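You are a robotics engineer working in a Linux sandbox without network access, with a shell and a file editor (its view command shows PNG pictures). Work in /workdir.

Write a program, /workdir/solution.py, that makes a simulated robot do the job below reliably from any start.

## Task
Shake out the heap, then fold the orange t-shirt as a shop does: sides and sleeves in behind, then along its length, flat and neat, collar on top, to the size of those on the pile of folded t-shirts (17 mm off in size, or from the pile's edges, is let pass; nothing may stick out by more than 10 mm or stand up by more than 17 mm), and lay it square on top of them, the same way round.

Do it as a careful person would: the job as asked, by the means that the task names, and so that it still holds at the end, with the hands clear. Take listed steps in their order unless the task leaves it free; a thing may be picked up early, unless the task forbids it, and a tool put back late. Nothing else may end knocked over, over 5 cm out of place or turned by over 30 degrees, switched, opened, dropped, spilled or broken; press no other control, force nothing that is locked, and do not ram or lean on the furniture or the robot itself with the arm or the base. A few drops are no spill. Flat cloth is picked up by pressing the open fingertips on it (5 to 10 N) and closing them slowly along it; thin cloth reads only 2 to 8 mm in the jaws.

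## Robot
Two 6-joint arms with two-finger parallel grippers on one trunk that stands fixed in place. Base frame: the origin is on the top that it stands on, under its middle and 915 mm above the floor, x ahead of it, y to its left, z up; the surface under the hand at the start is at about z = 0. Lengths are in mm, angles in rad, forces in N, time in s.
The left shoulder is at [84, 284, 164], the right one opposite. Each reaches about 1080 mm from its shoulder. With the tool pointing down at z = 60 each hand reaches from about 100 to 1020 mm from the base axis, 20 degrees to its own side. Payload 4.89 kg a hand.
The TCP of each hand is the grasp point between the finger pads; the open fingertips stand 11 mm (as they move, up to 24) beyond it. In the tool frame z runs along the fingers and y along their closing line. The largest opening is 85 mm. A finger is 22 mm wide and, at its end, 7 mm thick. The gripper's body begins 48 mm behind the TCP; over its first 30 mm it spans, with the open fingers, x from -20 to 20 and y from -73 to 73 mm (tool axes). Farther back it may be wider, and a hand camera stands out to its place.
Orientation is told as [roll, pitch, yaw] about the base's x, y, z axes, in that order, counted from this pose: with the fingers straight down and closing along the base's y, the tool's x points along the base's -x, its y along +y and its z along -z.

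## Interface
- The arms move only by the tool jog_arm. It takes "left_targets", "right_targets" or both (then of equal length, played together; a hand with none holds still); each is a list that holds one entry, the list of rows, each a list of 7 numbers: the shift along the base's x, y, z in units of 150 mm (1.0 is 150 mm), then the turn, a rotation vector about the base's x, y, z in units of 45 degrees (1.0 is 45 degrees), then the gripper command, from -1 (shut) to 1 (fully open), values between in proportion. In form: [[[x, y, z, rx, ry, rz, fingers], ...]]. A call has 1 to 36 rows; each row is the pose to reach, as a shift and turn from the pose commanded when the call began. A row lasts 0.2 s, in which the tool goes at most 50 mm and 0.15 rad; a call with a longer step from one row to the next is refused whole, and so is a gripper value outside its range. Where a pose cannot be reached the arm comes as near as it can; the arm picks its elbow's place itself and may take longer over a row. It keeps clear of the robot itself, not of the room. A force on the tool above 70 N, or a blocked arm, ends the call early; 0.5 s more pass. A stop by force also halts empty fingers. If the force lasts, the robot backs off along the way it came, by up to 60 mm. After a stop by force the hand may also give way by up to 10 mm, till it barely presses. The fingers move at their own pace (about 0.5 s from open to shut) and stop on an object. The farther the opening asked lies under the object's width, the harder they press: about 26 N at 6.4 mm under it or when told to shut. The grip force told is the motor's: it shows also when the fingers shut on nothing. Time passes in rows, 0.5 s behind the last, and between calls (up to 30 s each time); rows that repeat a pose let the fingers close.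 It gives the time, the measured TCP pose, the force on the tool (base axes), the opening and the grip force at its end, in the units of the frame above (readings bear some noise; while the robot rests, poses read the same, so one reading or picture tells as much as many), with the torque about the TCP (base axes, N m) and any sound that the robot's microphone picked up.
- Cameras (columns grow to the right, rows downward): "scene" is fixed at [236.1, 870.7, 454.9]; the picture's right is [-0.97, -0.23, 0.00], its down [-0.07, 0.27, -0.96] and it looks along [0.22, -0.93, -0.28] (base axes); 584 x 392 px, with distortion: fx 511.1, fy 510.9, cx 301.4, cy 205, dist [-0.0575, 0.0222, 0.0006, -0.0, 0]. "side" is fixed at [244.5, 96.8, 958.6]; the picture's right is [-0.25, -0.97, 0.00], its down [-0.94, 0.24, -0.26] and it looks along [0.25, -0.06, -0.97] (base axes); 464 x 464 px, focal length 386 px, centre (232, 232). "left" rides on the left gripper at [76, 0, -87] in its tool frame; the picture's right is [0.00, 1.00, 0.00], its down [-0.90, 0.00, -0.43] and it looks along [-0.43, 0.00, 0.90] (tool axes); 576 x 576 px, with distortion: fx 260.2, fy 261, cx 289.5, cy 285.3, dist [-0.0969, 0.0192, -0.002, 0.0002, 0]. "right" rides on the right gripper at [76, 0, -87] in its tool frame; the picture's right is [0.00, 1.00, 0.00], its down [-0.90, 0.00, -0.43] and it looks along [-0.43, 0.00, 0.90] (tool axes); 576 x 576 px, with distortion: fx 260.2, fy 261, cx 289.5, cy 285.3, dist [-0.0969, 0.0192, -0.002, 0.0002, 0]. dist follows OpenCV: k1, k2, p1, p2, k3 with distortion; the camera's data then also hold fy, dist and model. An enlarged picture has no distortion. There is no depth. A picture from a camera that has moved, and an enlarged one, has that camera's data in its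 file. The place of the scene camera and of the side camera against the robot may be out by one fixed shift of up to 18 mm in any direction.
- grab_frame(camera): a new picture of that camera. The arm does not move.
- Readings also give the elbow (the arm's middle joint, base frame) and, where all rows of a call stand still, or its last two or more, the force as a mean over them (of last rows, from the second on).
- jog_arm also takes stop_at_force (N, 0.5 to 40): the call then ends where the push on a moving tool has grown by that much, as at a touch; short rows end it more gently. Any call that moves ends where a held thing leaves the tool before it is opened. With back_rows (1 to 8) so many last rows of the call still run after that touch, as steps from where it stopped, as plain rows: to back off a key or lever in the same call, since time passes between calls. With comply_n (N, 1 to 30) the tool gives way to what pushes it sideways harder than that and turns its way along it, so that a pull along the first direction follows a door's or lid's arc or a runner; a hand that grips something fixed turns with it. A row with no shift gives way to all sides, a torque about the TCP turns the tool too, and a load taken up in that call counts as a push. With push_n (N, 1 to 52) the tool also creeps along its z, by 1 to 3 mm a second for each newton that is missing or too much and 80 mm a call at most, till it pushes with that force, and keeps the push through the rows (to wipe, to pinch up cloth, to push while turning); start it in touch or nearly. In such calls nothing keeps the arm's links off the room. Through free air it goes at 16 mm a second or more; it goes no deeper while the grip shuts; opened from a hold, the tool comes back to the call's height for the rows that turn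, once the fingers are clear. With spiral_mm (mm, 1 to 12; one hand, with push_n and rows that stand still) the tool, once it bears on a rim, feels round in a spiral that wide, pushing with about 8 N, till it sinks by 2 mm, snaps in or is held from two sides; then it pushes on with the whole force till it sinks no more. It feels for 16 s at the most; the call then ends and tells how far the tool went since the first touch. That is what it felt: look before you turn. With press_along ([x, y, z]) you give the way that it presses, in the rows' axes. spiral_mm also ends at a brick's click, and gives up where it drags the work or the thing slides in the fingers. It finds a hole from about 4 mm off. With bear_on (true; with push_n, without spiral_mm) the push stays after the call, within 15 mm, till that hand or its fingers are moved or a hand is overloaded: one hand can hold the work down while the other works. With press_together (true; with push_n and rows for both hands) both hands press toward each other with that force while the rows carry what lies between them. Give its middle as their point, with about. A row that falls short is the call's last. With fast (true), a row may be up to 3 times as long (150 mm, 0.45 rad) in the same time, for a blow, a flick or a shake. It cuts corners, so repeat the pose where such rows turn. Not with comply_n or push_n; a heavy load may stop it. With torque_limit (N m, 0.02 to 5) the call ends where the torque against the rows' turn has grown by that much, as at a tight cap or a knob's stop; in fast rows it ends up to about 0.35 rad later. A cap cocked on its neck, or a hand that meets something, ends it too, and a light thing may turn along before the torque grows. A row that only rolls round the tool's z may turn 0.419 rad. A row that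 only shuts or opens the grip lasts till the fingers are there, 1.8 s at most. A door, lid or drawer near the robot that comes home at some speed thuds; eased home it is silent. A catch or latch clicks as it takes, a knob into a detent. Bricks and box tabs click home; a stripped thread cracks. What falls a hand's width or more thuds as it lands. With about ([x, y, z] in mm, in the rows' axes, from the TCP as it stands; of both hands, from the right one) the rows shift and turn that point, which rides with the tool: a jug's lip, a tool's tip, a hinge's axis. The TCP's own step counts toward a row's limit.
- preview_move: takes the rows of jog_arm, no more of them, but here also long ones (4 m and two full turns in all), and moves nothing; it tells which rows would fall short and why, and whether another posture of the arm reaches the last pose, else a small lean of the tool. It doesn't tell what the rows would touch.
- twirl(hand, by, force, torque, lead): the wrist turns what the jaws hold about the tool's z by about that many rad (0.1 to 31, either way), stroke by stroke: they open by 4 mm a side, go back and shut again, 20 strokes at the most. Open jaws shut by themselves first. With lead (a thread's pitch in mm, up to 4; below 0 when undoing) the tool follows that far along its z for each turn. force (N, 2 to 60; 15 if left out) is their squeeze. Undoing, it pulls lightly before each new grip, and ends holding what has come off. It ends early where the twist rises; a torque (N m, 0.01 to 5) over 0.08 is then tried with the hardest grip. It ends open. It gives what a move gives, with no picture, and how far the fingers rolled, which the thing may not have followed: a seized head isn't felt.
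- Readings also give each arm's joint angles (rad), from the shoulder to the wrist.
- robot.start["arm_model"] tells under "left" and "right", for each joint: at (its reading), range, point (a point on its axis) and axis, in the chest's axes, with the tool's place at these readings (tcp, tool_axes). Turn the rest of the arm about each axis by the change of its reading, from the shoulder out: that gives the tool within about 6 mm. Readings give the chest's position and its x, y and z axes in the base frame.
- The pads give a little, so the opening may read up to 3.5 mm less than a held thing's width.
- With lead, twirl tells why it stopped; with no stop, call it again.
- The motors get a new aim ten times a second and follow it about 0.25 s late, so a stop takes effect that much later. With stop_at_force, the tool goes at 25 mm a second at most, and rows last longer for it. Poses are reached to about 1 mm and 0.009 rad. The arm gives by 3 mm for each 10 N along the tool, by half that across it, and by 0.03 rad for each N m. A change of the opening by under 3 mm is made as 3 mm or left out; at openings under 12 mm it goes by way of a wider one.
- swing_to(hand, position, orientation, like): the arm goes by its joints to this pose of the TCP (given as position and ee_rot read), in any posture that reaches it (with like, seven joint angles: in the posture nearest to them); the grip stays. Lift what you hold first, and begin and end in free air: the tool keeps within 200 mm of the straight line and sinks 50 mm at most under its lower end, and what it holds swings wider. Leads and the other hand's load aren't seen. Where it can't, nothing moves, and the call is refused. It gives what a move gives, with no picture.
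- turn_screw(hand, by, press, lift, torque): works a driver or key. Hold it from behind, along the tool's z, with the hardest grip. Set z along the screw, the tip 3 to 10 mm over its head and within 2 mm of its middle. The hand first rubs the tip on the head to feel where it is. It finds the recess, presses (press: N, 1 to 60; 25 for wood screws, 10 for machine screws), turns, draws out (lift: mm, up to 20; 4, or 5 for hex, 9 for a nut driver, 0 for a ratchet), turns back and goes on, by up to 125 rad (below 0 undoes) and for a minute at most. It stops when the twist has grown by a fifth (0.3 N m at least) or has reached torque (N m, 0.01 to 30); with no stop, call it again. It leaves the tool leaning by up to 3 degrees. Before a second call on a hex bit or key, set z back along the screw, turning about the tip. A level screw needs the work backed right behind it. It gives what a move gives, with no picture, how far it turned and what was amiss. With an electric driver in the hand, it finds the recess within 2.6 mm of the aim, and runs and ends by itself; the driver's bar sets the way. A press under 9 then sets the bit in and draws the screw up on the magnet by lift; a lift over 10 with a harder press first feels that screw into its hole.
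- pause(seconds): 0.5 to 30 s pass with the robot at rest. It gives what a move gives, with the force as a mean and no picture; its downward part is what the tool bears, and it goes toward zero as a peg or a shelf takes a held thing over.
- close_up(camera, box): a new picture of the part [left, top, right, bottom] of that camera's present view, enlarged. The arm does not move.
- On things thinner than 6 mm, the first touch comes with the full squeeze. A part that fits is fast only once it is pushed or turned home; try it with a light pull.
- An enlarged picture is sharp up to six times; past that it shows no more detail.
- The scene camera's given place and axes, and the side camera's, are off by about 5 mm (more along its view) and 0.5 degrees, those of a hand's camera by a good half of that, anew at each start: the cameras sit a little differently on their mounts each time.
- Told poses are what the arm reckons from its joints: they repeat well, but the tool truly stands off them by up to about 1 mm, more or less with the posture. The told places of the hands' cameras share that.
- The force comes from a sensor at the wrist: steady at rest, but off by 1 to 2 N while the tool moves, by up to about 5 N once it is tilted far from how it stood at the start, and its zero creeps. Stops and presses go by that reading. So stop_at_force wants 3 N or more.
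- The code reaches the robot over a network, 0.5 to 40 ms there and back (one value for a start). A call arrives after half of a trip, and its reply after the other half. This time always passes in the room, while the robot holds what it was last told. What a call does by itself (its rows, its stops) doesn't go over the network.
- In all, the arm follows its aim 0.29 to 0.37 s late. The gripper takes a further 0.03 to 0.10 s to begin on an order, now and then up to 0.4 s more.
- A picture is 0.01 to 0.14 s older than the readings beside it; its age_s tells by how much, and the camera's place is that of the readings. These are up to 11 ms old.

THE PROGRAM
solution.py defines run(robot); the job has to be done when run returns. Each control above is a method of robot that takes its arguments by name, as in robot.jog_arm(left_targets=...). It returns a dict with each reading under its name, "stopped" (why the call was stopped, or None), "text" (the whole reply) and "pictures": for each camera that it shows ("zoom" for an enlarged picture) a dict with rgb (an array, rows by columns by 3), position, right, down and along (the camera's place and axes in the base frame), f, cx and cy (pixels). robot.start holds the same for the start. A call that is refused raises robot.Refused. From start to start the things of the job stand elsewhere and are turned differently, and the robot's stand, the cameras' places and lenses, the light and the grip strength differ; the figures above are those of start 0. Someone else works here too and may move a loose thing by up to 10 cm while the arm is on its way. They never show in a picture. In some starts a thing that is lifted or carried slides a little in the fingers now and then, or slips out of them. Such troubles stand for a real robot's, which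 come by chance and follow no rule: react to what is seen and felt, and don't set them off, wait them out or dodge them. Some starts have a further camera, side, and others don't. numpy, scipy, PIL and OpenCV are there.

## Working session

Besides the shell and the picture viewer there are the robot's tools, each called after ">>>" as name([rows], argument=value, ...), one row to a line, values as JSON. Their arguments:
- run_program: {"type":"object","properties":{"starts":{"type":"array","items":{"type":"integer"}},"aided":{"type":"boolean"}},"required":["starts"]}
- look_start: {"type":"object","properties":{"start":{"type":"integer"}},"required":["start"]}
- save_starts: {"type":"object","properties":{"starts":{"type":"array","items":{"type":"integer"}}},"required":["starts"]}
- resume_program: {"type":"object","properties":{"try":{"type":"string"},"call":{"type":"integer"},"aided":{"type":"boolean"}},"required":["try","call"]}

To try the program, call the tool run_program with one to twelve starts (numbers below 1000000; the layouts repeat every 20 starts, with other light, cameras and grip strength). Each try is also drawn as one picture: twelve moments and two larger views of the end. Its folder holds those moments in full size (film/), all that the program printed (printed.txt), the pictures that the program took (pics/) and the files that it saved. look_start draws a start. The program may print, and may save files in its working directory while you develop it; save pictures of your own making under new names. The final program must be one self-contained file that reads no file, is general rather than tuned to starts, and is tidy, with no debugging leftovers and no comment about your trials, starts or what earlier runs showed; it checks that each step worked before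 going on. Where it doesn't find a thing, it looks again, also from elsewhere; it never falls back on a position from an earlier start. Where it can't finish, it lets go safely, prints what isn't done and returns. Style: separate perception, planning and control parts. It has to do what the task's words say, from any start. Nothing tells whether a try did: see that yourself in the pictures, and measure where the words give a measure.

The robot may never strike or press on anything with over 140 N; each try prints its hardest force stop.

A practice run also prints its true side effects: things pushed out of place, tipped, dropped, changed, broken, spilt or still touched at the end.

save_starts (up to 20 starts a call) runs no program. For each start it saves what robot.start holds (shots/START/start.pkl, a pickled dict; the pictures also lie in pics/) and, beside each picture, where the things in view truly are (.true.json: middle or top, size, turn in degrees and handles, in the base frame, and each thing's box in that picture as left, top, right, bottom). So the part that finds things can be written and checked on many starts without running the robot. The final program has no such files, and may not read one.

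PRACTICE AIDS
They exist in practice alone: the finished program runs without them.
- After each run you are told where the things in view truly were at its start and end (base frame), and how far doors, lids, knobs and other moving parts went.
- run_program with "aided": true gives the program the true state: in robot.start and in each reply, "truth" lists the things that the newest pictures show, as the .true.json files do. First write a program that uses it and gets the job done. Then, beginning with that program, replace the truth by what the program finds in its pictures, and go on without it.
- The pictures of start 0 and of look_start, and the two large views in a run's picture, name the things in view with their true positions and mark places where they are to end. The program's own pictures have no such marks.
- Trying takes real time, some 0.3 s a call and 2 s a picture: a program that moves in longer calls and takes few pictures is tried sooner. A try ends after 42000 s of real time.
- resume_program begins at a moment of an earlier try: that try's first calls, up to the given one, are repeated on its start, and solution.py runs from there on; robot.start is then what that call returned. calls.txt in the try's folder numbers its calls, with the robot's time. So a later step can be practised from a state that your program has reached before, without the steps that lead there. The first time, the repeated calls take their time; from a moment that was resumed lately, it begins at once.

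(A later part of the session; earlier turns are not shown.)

```bash
cd /workdir && cat dev/match.py && cat dev/e4.py
```

```text
from scipy.spatial import cKDTree
from scipy import ndimage as ndi

HALF = np.array([(157, -436), (159, -300), (165, -182), (208, -189), (252, -107), (138, -42), (51, 0), (30, -11)], float)
OUTLINE = np.vstack([HALF, HALF[::-1] * [-1, 1]])

def turn2(a):
    return np.array([[np.cos(a), -np.sin(a)], [np.sin(a), np.cos(a)]])

def resample(poly, step, span=2):
    """Evenly spaced points round a closed outline, counter-clockwise, with outward normals."""
    if cv2.contourArea(poly.astype(np.float32), True) < 0:
        poly = poly[::-1]
    ring = np.vstack([poly, poly[:1]])
    s = np.r_[0, np.cumsum(np.linalg.norm(np.diff(ring, axis=0), axis=1))]
    t = np.arange(0, s[-1] - step / 2, step)
    p = np.stack([np.interp(t, s, ring[:, k]) for k in (0, 1)], 1)
    d = np.roll(p, -span, 0) - np.roll(p, span, 0)
    d /= np.linalg.norm(d, axis=1, keepdims=True) + 1e-9
    return p, np.stack([d[:, 1], -d[:, 0]], 1)

EDGE, EDGE_N = resample(OUTLINE, 6.0)
_g = np.stack(np.meshgrid(np.arange(-258, 259, 4.0), np.arange(-438, 3, 4.0)), -1).reshape(-1, 2)
FABRIC = _g[[cv2.pointPolygonTest(OUTLINE.astype(np.float32), (float(u), float(v)), False) >= 0 for u, v in _g]]
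CHEST = (abs(FABRIC[:, 0]) < 80) & (FABRIC[:, 1] < -108) & (FABRIC[:, 1] > -236)

def cell(P, res=RES):
    return np.stack([(X0 - P[..., 0]) / res, (Y0 - P[..., 1]) / res], -1)

class Sil:
    """The shirt's silhouette on the counter."""
    def __init__(s, pics, z=4.0):
        ms, ps = [], []
        seen = 0
        for pic in pics:
            o = ortho(pic, z, X0, Y0, 330, 450, RES).astype(np.float32)
            r, g, b = o[..., 0], o[..., 1], o[..., 2]
            lit = r + g + b > 30
            m = (g < 0.59 * r) & (b < 0.34 * r) & lit
            pr = lit & (((b > 0.72 * r) & (g > 0.8 * r)) | ((b < 0.30 * r) & (g > 0.64 * r)))
            ms.append(m | ~lit); ps.append(pr); seen = seen | lit
        m = np.all(ms, 0) & seen
        m[:int((X0 - 645) / RES)] = False
        m = cv2.morphologyEx(m.astype(np.uint8), cv2.MORPH_OPEN, np.ones((2, 2), np.uint8))
        n, lab, st, _ = cv2.connectedComponentsWithStats(m)
        m = lab == 1 + np.argmax(st[1:, 4])
        closed = ndi.binary_fill_holes(ndi.distance_transform_edt(ndi.distance_transform_edt(~m) <= 30) > 30) | m
        pr = ndi.binary_opening(np.any(ps, 0) & closed & ~m, np.ones((3, 3)))
        m = ndi.binary_fill_holes(m | (closed & (ndi.distance_transform_edt(~pr) < 9) if pr.any() else m))
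        s.mask, s.rgb = m, o.astype(np.uint8)
        s.print = pts_of(pr)
        s.area = m.sum() * RES ** 2
        c = max(cv2.findContours(m.astype(np.uint8), cv2.RETR_EXTERNAL, cv2.CHAIN_APPROX_NONE)[0], key=len)[:, 0]
        c = ndi.gaussian_filter1d(np.stack([X0 - RES * c[:, 1], Y0 - RES * c[:, 0]], 1), 1.0, axis=0, mode="wrap")
        s.edge, s.normal = resample(c, 6.0)
        s.edge = s.edge + s.normal * RES / 2
        s.depth = (ndi.distance_transform_edt(m) - ndi.distance_transform_edt(~m)) * RES
    def inside(s, P):
        ij = np.clip(np.rint(cell(P)).astype(int), 0, np.array(s.mask.shape) - 1)
        return s.depth[ij[..., 0], ij[..., 1]]

class Lay:
    """The shirt's pattern placed on the counter and folded along straight lines."""
    def __init__(s, angle, shift, folds=()):
        s.angle, s.shift, s.folds = angle, shift, tuple(folds)
    def place(s, U):
        P = U @ turn2(s.angle).T + s.shift
        for n, d in s.folds:
            over = P @ n - d
            P = P - np.clip(2 * over - 6, 0, None)[..., None] * n
        return P

def pose_votes(sil, keep=40):
    a_s = np.arctan2(sil.normal[:, 1], sil.normal[:, 0])
    a_t = np.arctan2(EDGE_N[:, 1], EDGE_N[:, 0])
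    diff = a_s[:, None] - a_t[None]
    mid = sil.edge.mean(0)
    pivot = np.array([0, -210.0])
    angles = np.radians(np.arange(0, 360, 3))
    votes = np.zeros((len(angles), 100, 100), np.float32)
    for k, a in enumerate(angles):
        i, j = np.nonzero(np.cos(diff - a) > 0.97)
        t = np.rint((sil.edge[i] - (EDGE[j] - pivot) @ turn2(a).T - mid) / 6 + 50).astype(int)
        t = t[((t >= 0) & (t < 100)).all(1)]
        votes[k] = cv2.GaussianBlur(np.bincount(t[:, 0] * 100 + t[:, 1], minlength=10000).reshape(100, 100).astype(np.float32), (0, 0), 1.0)
    peak = np.argwhere((votes == ndi.maximum_filter(votes, (5, 9, 9), mode="wrap")) & (votes > 0.25 * votes.max()))
    peak = peak[np.argsort(-votes[tuple(peak.T)])[:keep]]
    return [(angles[k], mid + (np.array([i, j]) - 50) * 6 - turn2(angles[k]) @ pivot) for k, i, j in peak]

def settle(sil, tree, angle, shift):
    for reach in (16, 12, 9, 7, 6):
        R = turn2(angle)
        P, N = EDGE @ R.T + shift, EDGE_N @ R.T
        d, j = tree.query(P)
        ok = (d < reach) & ((N * sil.normal[j]).sum(1) > 0.8)
        if ok.sum() < 8:
            break
        c = P[ok].mean(0)
        q, n = P[ok] - c, sil.normal[j[ok]]
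        J = np.c_[n, (q[:, 0] * n[:, 1] - q[:, 1] * n[:, 0]) / 100]
        x = np.linalg.solve(J.T @ J + 0.5 * np.eye(3), J.T @ ((sil.edge[j[ok]] - P[ok]) * n).sum(1))
        angle, shift = angle + x[2] / 100, turn2(x[2] / 100) @ (shift - c) + c + x[:2]
    return angle, shift, int(ok.sum())

def straight_edges(sil):
    out = []
    e = sil.edge.astype(np.float32)
    for poly, eps, least in ((e, 9, 45), (cv2.convexHull(e, clockwise=False)[:, 0], 6, 70)):
        v = cv2.approxPolyDP(poly, eps, True)[:, 0]
        for a, b in zip(v, np.roll(v, -1, 0)):
            L = np.linalg.norm(b - a)
            if L > least:
                t = (b - a) / L
                n = np.array([t[1], -t[0]])
                along = (sil.edge - a) @ t
                near = sil.edge[(along > 0) & (along < L) & (abs((sil.edge - a) @ n) < 25) & (sil.normal @ n > 0.85)]
                if len(near) > 4:
                    vx, vy, x, y = cv2.fitLine(near.astype(np.float32), cv2.DIST_HUBER, 0, 0.01, 0.01)[:, 0]
                    n = np.array([vy, -vx]) * np.sign(vy * n[0] - vx * n[1])
                    d = n @ [x, y]
                    if not any(n @ m > 0.999 and abs((m - n) @ [x, y] - (k - d)) < 5 for m, k in out):
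                        out.append((n, d))
    return out

def fit(sil):
    tree = cKDTree(sil.edge)
    lines = straight_edges(sil)
    small = sil.mask[1::3, 1::3]
    def cells(P):
        ij = np.clip((cell(P + [1, 1], 3 * RES)).astype(int), 0, np.array(small.shape) - 1)
        return ij[:, 0] * small.shape[1] + ij[:, 1]
    flat, printed = small.ravel(), np.unique(cells(sil.print))
    def cost(lay):
        c = cells(lay.place(FABRIC))
        hit = np.zeros(flat.size, bool); hit[c] = True
        chest = np.zeros(flat.size, bool); chest[c[CHEST]] = True
        return 36.0 * (np.count_nonzero(hit != flat) + 3 * np.count_nonzero(~chest[printed])) + 1200 * len(lay.folds)
    poses = sorted((settle(sil, tree, *p) for p in pose_votes(sil)), key=lambda p: -p[2])
    found = []
    for angle, shift, matched in poses[:24]:
        lay = Lay(angle, shift); best = cost(lay)
        for _ in range(3):
            E = lay.place(EDGE)
            tries = [Lay(angle, shift, lay.folds + (l,)) for l in lines if (E @ l[0] - l[1]).max() > 18]
            costs = [cost(t) for t in tries]
            if not tries or min(costs) >= best:
                break
            lay, best = tries[int(np.argmin(costs))], min(costs)
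        lay.cost, lay.matched = best, matched * 6
        found.append(lay)
    return sorted(found, key=lambda l: l.cost - 3 * l.matched)

def draw(sil, lay=None, marks=(), text=""):
    im = cv2.resize(sil.rgb[:, :, ::-1], None, fx=1.25, fy=1.25)
    px = lambda P: tuple(np.rint(cell(np.asarray(P, float))[::-1] * 1.25).astype(int).tolist())
    for p in sil.edge: cv2.circle(im, px(p), 1, (255, 255, 255), -1)
    for p in sil.print[::6]: cv2.circle(im, px(p), 0, (255, 0, 255), -1)
    if lay is not None:
        for u, p in zip(EDGE, lay.place(EDGE)): cv2.circle(im, px(p), 1, (255, 0, 0) if u[1] < -430 else (0, 160, 0) if u[1] > -45 else (0, 0, 0), -1)
    for p in marks: cv2.circle(im, px(p), 6, (0, 255, 255), 2)
    cv2.putText(im, text, (4, 16), 0, 0.5, (0, 0, 0), 3); cv2.putText(im, text, (4, 16), 0, 0.5, (0, 255, 255), 1)
    return im
SG = {"left": 1, "right": -1}
OTHER = {"left": "right", "right": "left"}
START = int(os.getcwd().split("start")[-1].split("_")[0])
MIDY = 80.0
BASE = {"left": np.array([60.0, 420.0]), "right": np.array([60.0, -420.0])}
N = [0]
def unit(v): return np.asarray(v, float) / np.linalg.norm(v)
def snap(sil, lay=None, marks=(), text=""):
    N[0] += 1
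    cv2.imwrite(f"v{N[0]:02d}.png", draw(sil, lay, marks, f"s{START} v{N[0]} {text}"))
def look_pose(h, y=190): return ([390, MIDY + SG[h] * y, 470], DOWN, 1.0)
def grasp_R(h, c, near=None):
    a = np.degrees(np.arctan2(c[1], c[0])) - 90
    n = -SG[h] * 35 if near is None else near
    return pose((a - n + 90) % 180 - 90 + n)
def look(A, up=70):
    A.go({h: (A.p[h] + [0, 0, up if A.p[h][2] < 120 else 0],) for h in HANDS}, {**{h: look_pose(h) for h in HANDS}, "turn": 0.42}, step=130, fast=True)
    p = A.pics(*HANDS); T(A)
    return Sil(list(p.values()))
def pinch(A, grips, also={}, press=2.0, floor=0.0):
    # grips: hand -> (anchor, direction, R, w0, share); the TCP is at anchor + direction * w * share
    def at(g, w, dz): return [*(g[0] + g[1] * max(w, 4) * g[4]), floor + tip(w) + dz]
    A.go({**{h: (at(g, g[3], 60), g[2], G(g[3])) for h, g in grips.items()}, **also, "turn": 0.42}, step=130, fast=True)
    legs = [{**{h: (at(g, g[3], 14),) for h, g in grips.items()}, "n": 1}, {**{h: (at(g, g[3], 2 - press),) for h, g in grips.items()}, "n": 2}]
    for f in (0.75, 0.5, 0.25, 0):
        legs.append({**{h: (at(g, g[3] * f, 2 * f - press), None, G(g[3] * f)) for h, g in grips.items()}, "n": 1})
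    legs.append({**{h: (at(g, 0, 1 - press),) for h, g in grips.items()}, "n": 1})
    A.go(*legs)
    A.say("pinched")
def tilted(h, R, t):
    az = -SG[h] * D(55)
    return rz(az) @ ry(-D(t)) @ rz(-az) @ R
def hang_lay(A, h):
    s = SG[h]; R = pose(-s * 60)
    top = np.array([330, -s * 170, 620.])
    A.go({h: (A.p[h] + [0, 0, 150],), "step": 80}, {h: (top, tilted(h, R, 45)), "turn": 0.35, "step": 120},
         *[{h: (top + [0, 0, dz],), "n": 1} for dz in (60, -80, 60, -80, 60, -40)],
         {h: ([330, -s * 220, 540],), "n": 2}, {h: ([330, s * 300, 70], pose(0)), "turn": 0.3, "step": 80}, fast=True)
    A.say("laid")
def far_tip(sil, frm):
    P = pts_of(sil.mask)
    d = np.linalg.norm(P - frm, axis=1)
    t = P[np.argmax(d)]
    u = unit(P[np.linalg.norm(P - t, axis=1) < 45].mean(0) - t)
    return t + 24 * u, np.array([-u[1], u[0]]), d.max()
def sharpest(sil):
    P = pts_of(sil.mask); c = P.mean(0)
    tree = cKDTree(P)
    score = [np.linalg.norm(e - c) - 0.5 * len(tree.query_ball_point(e, 35)) for e in sil.edge]
    t = sil.edge[int(np.argmax(score))]
    u = unit(P[np.linalg.norm(P - t, axis=1) < 40].mean(0) - t)
    return t + 22 * u, np.array([-u[1], u[0]])
def lay_both(A, span, hang, direction, Rs, inset=20):
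    z = hang + 24 + 50
    def row(x, z): return {h: ([x, MIDY + SG[h] * span / 2, z], Rs[h]) for h in HANDS}
    A.go({h: (A.p[h] + [0, 0, 120],) for h in HANDS}, {**row(370, z), "turn": 0.3}, *[{**row(370, z + dz), "n": 1} for dz in (30, -40, 30, -40, 0, 0)], step=90, fast=True)
    A.say("both up"); A.pics(*HANDS); T(A)
    x0 = 375 - direction * (hang / 2 + 15)
    x1 = 375 + direction * (hang / 2 + 5 - inset)
    A.go({**row(x0, hang + 24 + 15), "step": 70}, {**row(x1 - direction * 25, 45), "step": 75}, {**row(x1, 32), "n": 1}, fast=True)
    A.say("both laid")
def rough(A, sil):
    p, c = sharpest(sil)
    h = "right" if p[1] < 150 else "left"
    snap(sil, None, [p], "rough")
    pinch(A, {h: (p, c, grasp_R(h, c), 45, 0)}, also={OTHER[h]: look_pose(OTHER[h], 260)})
    for k in range(4):
        hang_lay(A, h)
        o = OTHER[h]
        sil = Sil([A.pics(o)[o]]); T(A)
        p, c, L = far_tip(sil, A.p[h][:2])
        snap(sil, None, [p], f"len {L:.0f}"); log("    len", L)
        if L > 420 or (k and L > 380) or k == 3:
            break
        A.go({h: (None, None, 1.0), "n": 1}, {h: (A.p[h] + [0, 0, 100],), "n": 1}, fast=True)
        pinch(A, {o: (p, c, grasp_R(o, c), 45, 0)}, also={h: look_pose(h, 260)})
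        h = o
    pinch(A, {o: (p, c, grasp_R(o, c), 45, 0)})
    span = np.linalg.norm((A.p["left"] - A.p["right"])[:2])
    lay_both(A, span + 20, 340, -1, {h: DOWN for h in HANDS})
    A.go({**{h: (None, None, G(50)) for h in HANDS}, "n": 1})
def sites(V):
    e = unit([87, -42])
    if V == 1:
        return {"S": ((88, -35), e), "H": ((106, -420), (1, 0))}
    return {"S": ((95, -72), (0.435, 0.9)), "H": ((140, -388), (0, -1))}
def site_ok(sil, lay, u, rim):
    P = lay.place(FABRIC)
    p = lay.place(np.array(u, float))
    near = np.linalg.norm(P - p, axis=1) < 22
    other = near & (np.linalg.norm(FABRIC - u, axis=1) > 45)
    E = EDGE[np.linalg.norm(EDGE - u, axis=1) < rim]
    return other.sum() < 12 and np.mean(abs(sil.inside(lay.place(E)))) < 9 and sil.inside(p) > 5
def relay(A, sil, lay, prefer, V):
    S = sites(V); w0 = 45
    def site(k, s):
        a, c = np.array(S[k][0], float) * [s, 1], np.array(S[k][1], float) * [s, 1]
        return a, c, a + c * w0 / 2
    ok = {(k, s): site_ok(sil, lay, site(k, s)[2], 45) for k in "SH" for s in (1, -1)}
    log("    ok", ok)
    pairs = [[(k, 1), (k, -1)] for k in prefer] + [[("S", s), ("H", s)] for s in (1, -1)]
    pair = next((p for p in pairs if all(ok[q] for q in p)), None)
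    if pair is None:
        return None
    W = []
    for k, s in pair:
        a, c, m = site(k, s)
        W.append((lay.place(m), unit(lay.place(m + 5 * c) - lay.place(m - 5 * c)), m, a))
    W.sort(key=lambda w: -w[0][1])
    line = unit(W[0][0] - W[1][0])
    spin = np.pi / 2 - np.arctan2(line[1], line[0])
    grips = {h: (w[0] - w[1] * w0 / 2, w[1], grasp_R(h, w[1], -SG[h] * 35 - np.degrees(spin) / 2), w0, 0.5) for h, w in zip(HANDS, W)}
    mid = (W[0][2] + W[1][2]) / 2
    inward = unit(np.array([0, -230]) - mid)
    b = turn2(spin) @ (lay.place(W[0][2] + 8 * inward) - W[0][0])
    face_up = len(sil.print) > 60
    direction = np.sign(b[0]) * (1 if face_up else -1)
    snap(sil, lay, [w[0] for w in W], f"m{lay.matched} c{lay.cost:.0f} {pair} up{face_up} d{direction} V{V}")
    pinch(A, grips)
    A.pics(*HANDS)
    Rs = {h: rz(spin) @ grips[h][2] for h in HANDS}
    span = np.linalg.norm(W[0][3] - W[1][3]) + 4
    same = pair[0][0] == pair[1][0]
    lay_both(A, span + 4, {"S": 400, "H": 425}[pair[0][0]] if same else 370, direction, Rs)
    A.pics(*HANDS)
    p0 = {h: A.p[h].copy() for h in HANDS}
    out = {h: turn2(spin) @ grips[h][1] for h in HANDS}
    flip = face_up and V == 2
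    if flip:
        out = {h: np.array([direction, 0.0]) for h in HANDS}
    dz = 6 if flip else 0.5
    legs = [{**{h: ([*p0[h][:2], tip(0) + dz],) for h in HANDS}, "n": 1}]
    for w in (15, 30, 45):
        legs.append({**{h: ([*(p0[h][:2] + out[h] * w / 2), tip(w) + dz], None, G(w)) for h in HANDS}, "n": 1})
    if flip:
        legs.append({**{h: ([*(p0[h][:2] + out[h] * 60), tip(45) + dz],) for h in HANDS}, "n": 2})
    A.go(*legs); A.say("spread")
    return pair[0][0]
def side_fold(A, sil, lay, s, w0, tilt):
    R2 = turn2(lay.angle)
    out, upv = R2 @ [s, 0], R2 @ [0, 1]
    pts = []
    for v, umax in ((-418, 175), (-128, 275)):
        us = np.arange(100, umax, 2.0)
        ins = np.min([sil.inside(lay.place(np.stack([s * us, np.full_like(us, v + dv)], 1))) for dv in (-8, 0, 8)], 0) > 0
        edge = us[np.nonzero(ins)[0].max()]
        pts.append((edge - 8 - w0, v))
    log("    side", s, pts)
    W = [lay.place(np.array([s * u, v])) for u, v in pts]
    far = int(W[1][0] > W[0][0])
    hf = "left" if out[1] > 0 else "right"
    hands = {hf: far, OTHER[hf]: 1 - far}
    snap(sil, lay, W, f"side {s} w{w0} t{tilt}")
    grips = {h: (W[i], out, grasp_R(h, out, 0), w0, 0.5) for h, i in hands.items()}
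    pinch(A, grips); A.pics(*HANDS)
    m = 94.5 + 4
    legs = []
    for a in np.radians(np.arange(20, 181, 20)):
        leg = {"n": 1}
        for h, i in hands.items():
            r = pts[i][0] - m
            u = m + r * np.cos(a)
            z = 24.2 + 0.75 * r * np.sin(a) + 10 * np.sin(a) + 8 * a / np.pi
            leg[h] = ([*lay.place(np.array([s * u, pts[i][1]])), z],)
        legs.append(leg)
    A.go(*legs); A.say("over"); A.pics(*HANDS)
    p0 = {h: A.p[h].copy() for h in HANDS}
    legs = [{**{h: ([*(p0[h][:2] - out * w / 2), tip(w) + 7], None, G(w)) for h in HANDS}, "n": 1} for w in (20, 40)]
    if tilt:
        legs.append({**{h: ([*(p0[h][:2] - out * (20 + w0 + 10)), tip(40) + 7],) for h in HANDS}, "n": 3})
    A.go(*legs); A.say("swept")
def length_fold(A, sil, lay, w0):
    upv = turn2(lay.angle) @ [0, 1]
    W = {}
    for s in (1, -1):
        vs = np.arange(-80, 20, 2.0)
        ins = np.min([sil.inside(lay.place(np.stack([np.full_like(vs, s * u), vs], 1))) for u in (62, 72, 80)], 0) > 0
        W[s] = np.array([s * 72.0, vs[np.nonzero(ins)[0].max()] - 6 - w0])
    log("    length", W)
    hands = dict(zip(HANDS, sorted(W, key=lambda s: -lay.place(W[s])[1])))
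    snap(sil, lay, [lay.place(w) for w in W.values()], "length")
    pinch(A, {h: (lay.place(W[s]), upv, grasp_R(h, upv, -90 * SG[h]), w0, 0.5) for h, s in hands.items()}, floor=2); A.pics(*HANDS)
    m = -229 - 6
    legs = []
    for f in np.linspace(0, 1, 15)[1:]:
        leg = {"n": 1}
        for h, s in hands.items():
            r = W[s][1] - m
            v = m + r * (1 - 2 * f)
            z = 24.2 + 0.72 * r * np.sin(np.pi * f) ** 0.9 + 12 * f
            leg[h] = ([*lay.place(np.array([W[s][0], v])), z],)
        legs.append(leg)
    A.go(*legs[:10]); A.pics("left", "side", "scene"); A.go(*legs[10:]); A.say("over"); A.pics(*HANDS)
    p0 = {h: A.p[h].copy() for h in HANDS}
    legs = [{**{h: ([*(p0[h][:2] - upv * w / 2), tip(w) + 10], None, G(w)) for h in HANDS}, "n": 1} for w in (20, 40)]
    legs.append({**{h: ([*(p0[h][:2] - upv * (20 + w0 + 15)), tip(40) + 9],) for h in HANDS}, "n": 3})
    A.go(*legs); A.say("swept")
def carry(A, sil, upv, kind, pile):
    side = np.array([-upv[1], upv[0]])
    P = pts_of(sil.mask)
    a, b = np.percentile(P @ upv, [0.3, 99.7]), np.percentile(P @ side, [1, 99])
    log("    packet", np.diff(a), np.diff(b))
    c = upv * a.mean() + side * b.mean()
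    pc, pa = np.array(pile["centre"][:2]), D(pile["yaw"] + 90)
    spin = (pa - np.arctan2(upv[1], upv[0]) + np.pi / 2) % (2 * np.pi) - np.pi / 2
    e, half, inset = {"collar": (upv, 114, 62), "left": (side, 94, 34), "right": (-side, 94, 34), "fold": (-upv, 114, 34)}[kind]
    h, w0 = "left", 50
    g = c + e * (half - inset)
    R = grasp_R(h, e, 10 - np.degrees(spin) / 2)
    snap(sil, None, [g], "carry " + kind)
    pinch(A, {h: (g - e * w0 / 2, e, R, w0, 0.5)}, floor=5, also={"right": ([330, -250, 300], pose(60, 60), 1.0)}); A.pics(h)
    hang = 2 * half - inset - w0 / 2
    A.go({h: ([*(g - e * hang * 0.5), 24 + hang * 0.6],)}, {h: ([*(g - e * hang * 0.8), 24 + hang + 70],)}, step=40)
    A.say("lifted"); A.pics("left", "right"); T(A)
    e2 = turn2(spin) @ e
    R2 = rz(spin) @ R
    end = pc + e2 * (half - inset - w0 / 2 + 3)
    td = pc - e2 * (half - 5)
    Rt = R2
    if kind == "collar":
        Rt = Rot.from_rotvec(np.r_[-e2[1], e2[0], 0] * D(40)).as_matrix() @ R2
    A.go({h: ([340, 330, 24 + hang + 90], R2), "turn": 0.25}, {h: ([*td, 42 + 24 + hang + 25], Rt), "turn": 0.2}, {h: (None,), "n": 2}, step=60, fast=True)
    A.say("above pile"); A.pics("left", "side", "scene"); T(A)
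    A.go({h: ([*(td + e2 * 10), 42 + 24 + hang - 5],)}, {h: ([*(end - e2 * 15), 42 + 24 + 25], R2)}, {h: ([*end, 42 + 24 + 6],), "n": 2}, step=30)
    A.say("on pile"); A.pics("left")
    A.go(*[{h: ([*(end + e2 * w / 2), 42 + tip(w) + 5], None, G(w)), "n": 1} for w in (15, 30, 50)]); A.say("spread")
    A.go({h: (A.p[h] + [0, 0, 80],)}, {h: ([370, 510, 330], DOWN, 1.0), "turn": 0.4}, step=100, fast=True)
    A.pics("left", "side"); T(A)
def run(robot):
    A = Arms(robot)
    k = [0, 2, 4, 7, 9, 15, 5, 10, 11, 16, 6, 13].index(START)
    V = 1 if k % 2 == (k // 4) % 2 else 2
    sil = look(A)
    things = A.truth["things"] if isinstance(A.truth, dict) else A.truth
    pile = next(o for o in things if "blue" in o["name"])
    prefer, n = "SH", 0
    for it in range(7):
        lay = fit(sil)[0] if sil.area > 45000 else None
        done = None
        if lay is not None and lay.matched > 550:
            flat = Lay(lay.angle, lay.shift)
            dev = sil.inside(flat.place(EDGE))
            log("    fit", lay.matched, lay.cost, len(lay.folds), "dev", np.percentile(dev, [0, 3, 97, 100]).round(), "print", len(sil.print))
            if len(sil.print) < 60 and abs(np.sin(lay.angle)) > 0.9 and (np.percentile(dev, 3) > -13 or (n >= 4 and np.percentile(dev, 3) > -30)):
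                break
            if n >= 4: 
                snap(sil, lay, [], "gave up"); return
            done = relay(A, sil, lay, prefer, V)
        if done is None:
            if it >= 4:
                snap(sil, lay, [], "gave up"); return
            if lay is not None: snap(sil, lay, [], f"m{lay.matched} c{lay.cost:.0f} no pair")
            rough(A, sil)
        else:
            n += 1
            prefer = "HS" if done == "S" else "SH"
        sil = look(A)
    else:
        return
    lay = flat
    w0 = (32, 40, 26)[k // 4]
    side_fold(A, sil, lay, 1, w0, k % 4 != 3)
    sil = look(A)
    side_fold(A, sil, lay, -1, w0, k % 4 != 3)
    sil = look(A)
    length_fold(A, sil, lay, 40)
    sil = look(A)
    carry(A, sil, -turn2(lay.angle) @ [0, 1], ("collar", "left", "right")[k % 3], pile)
```

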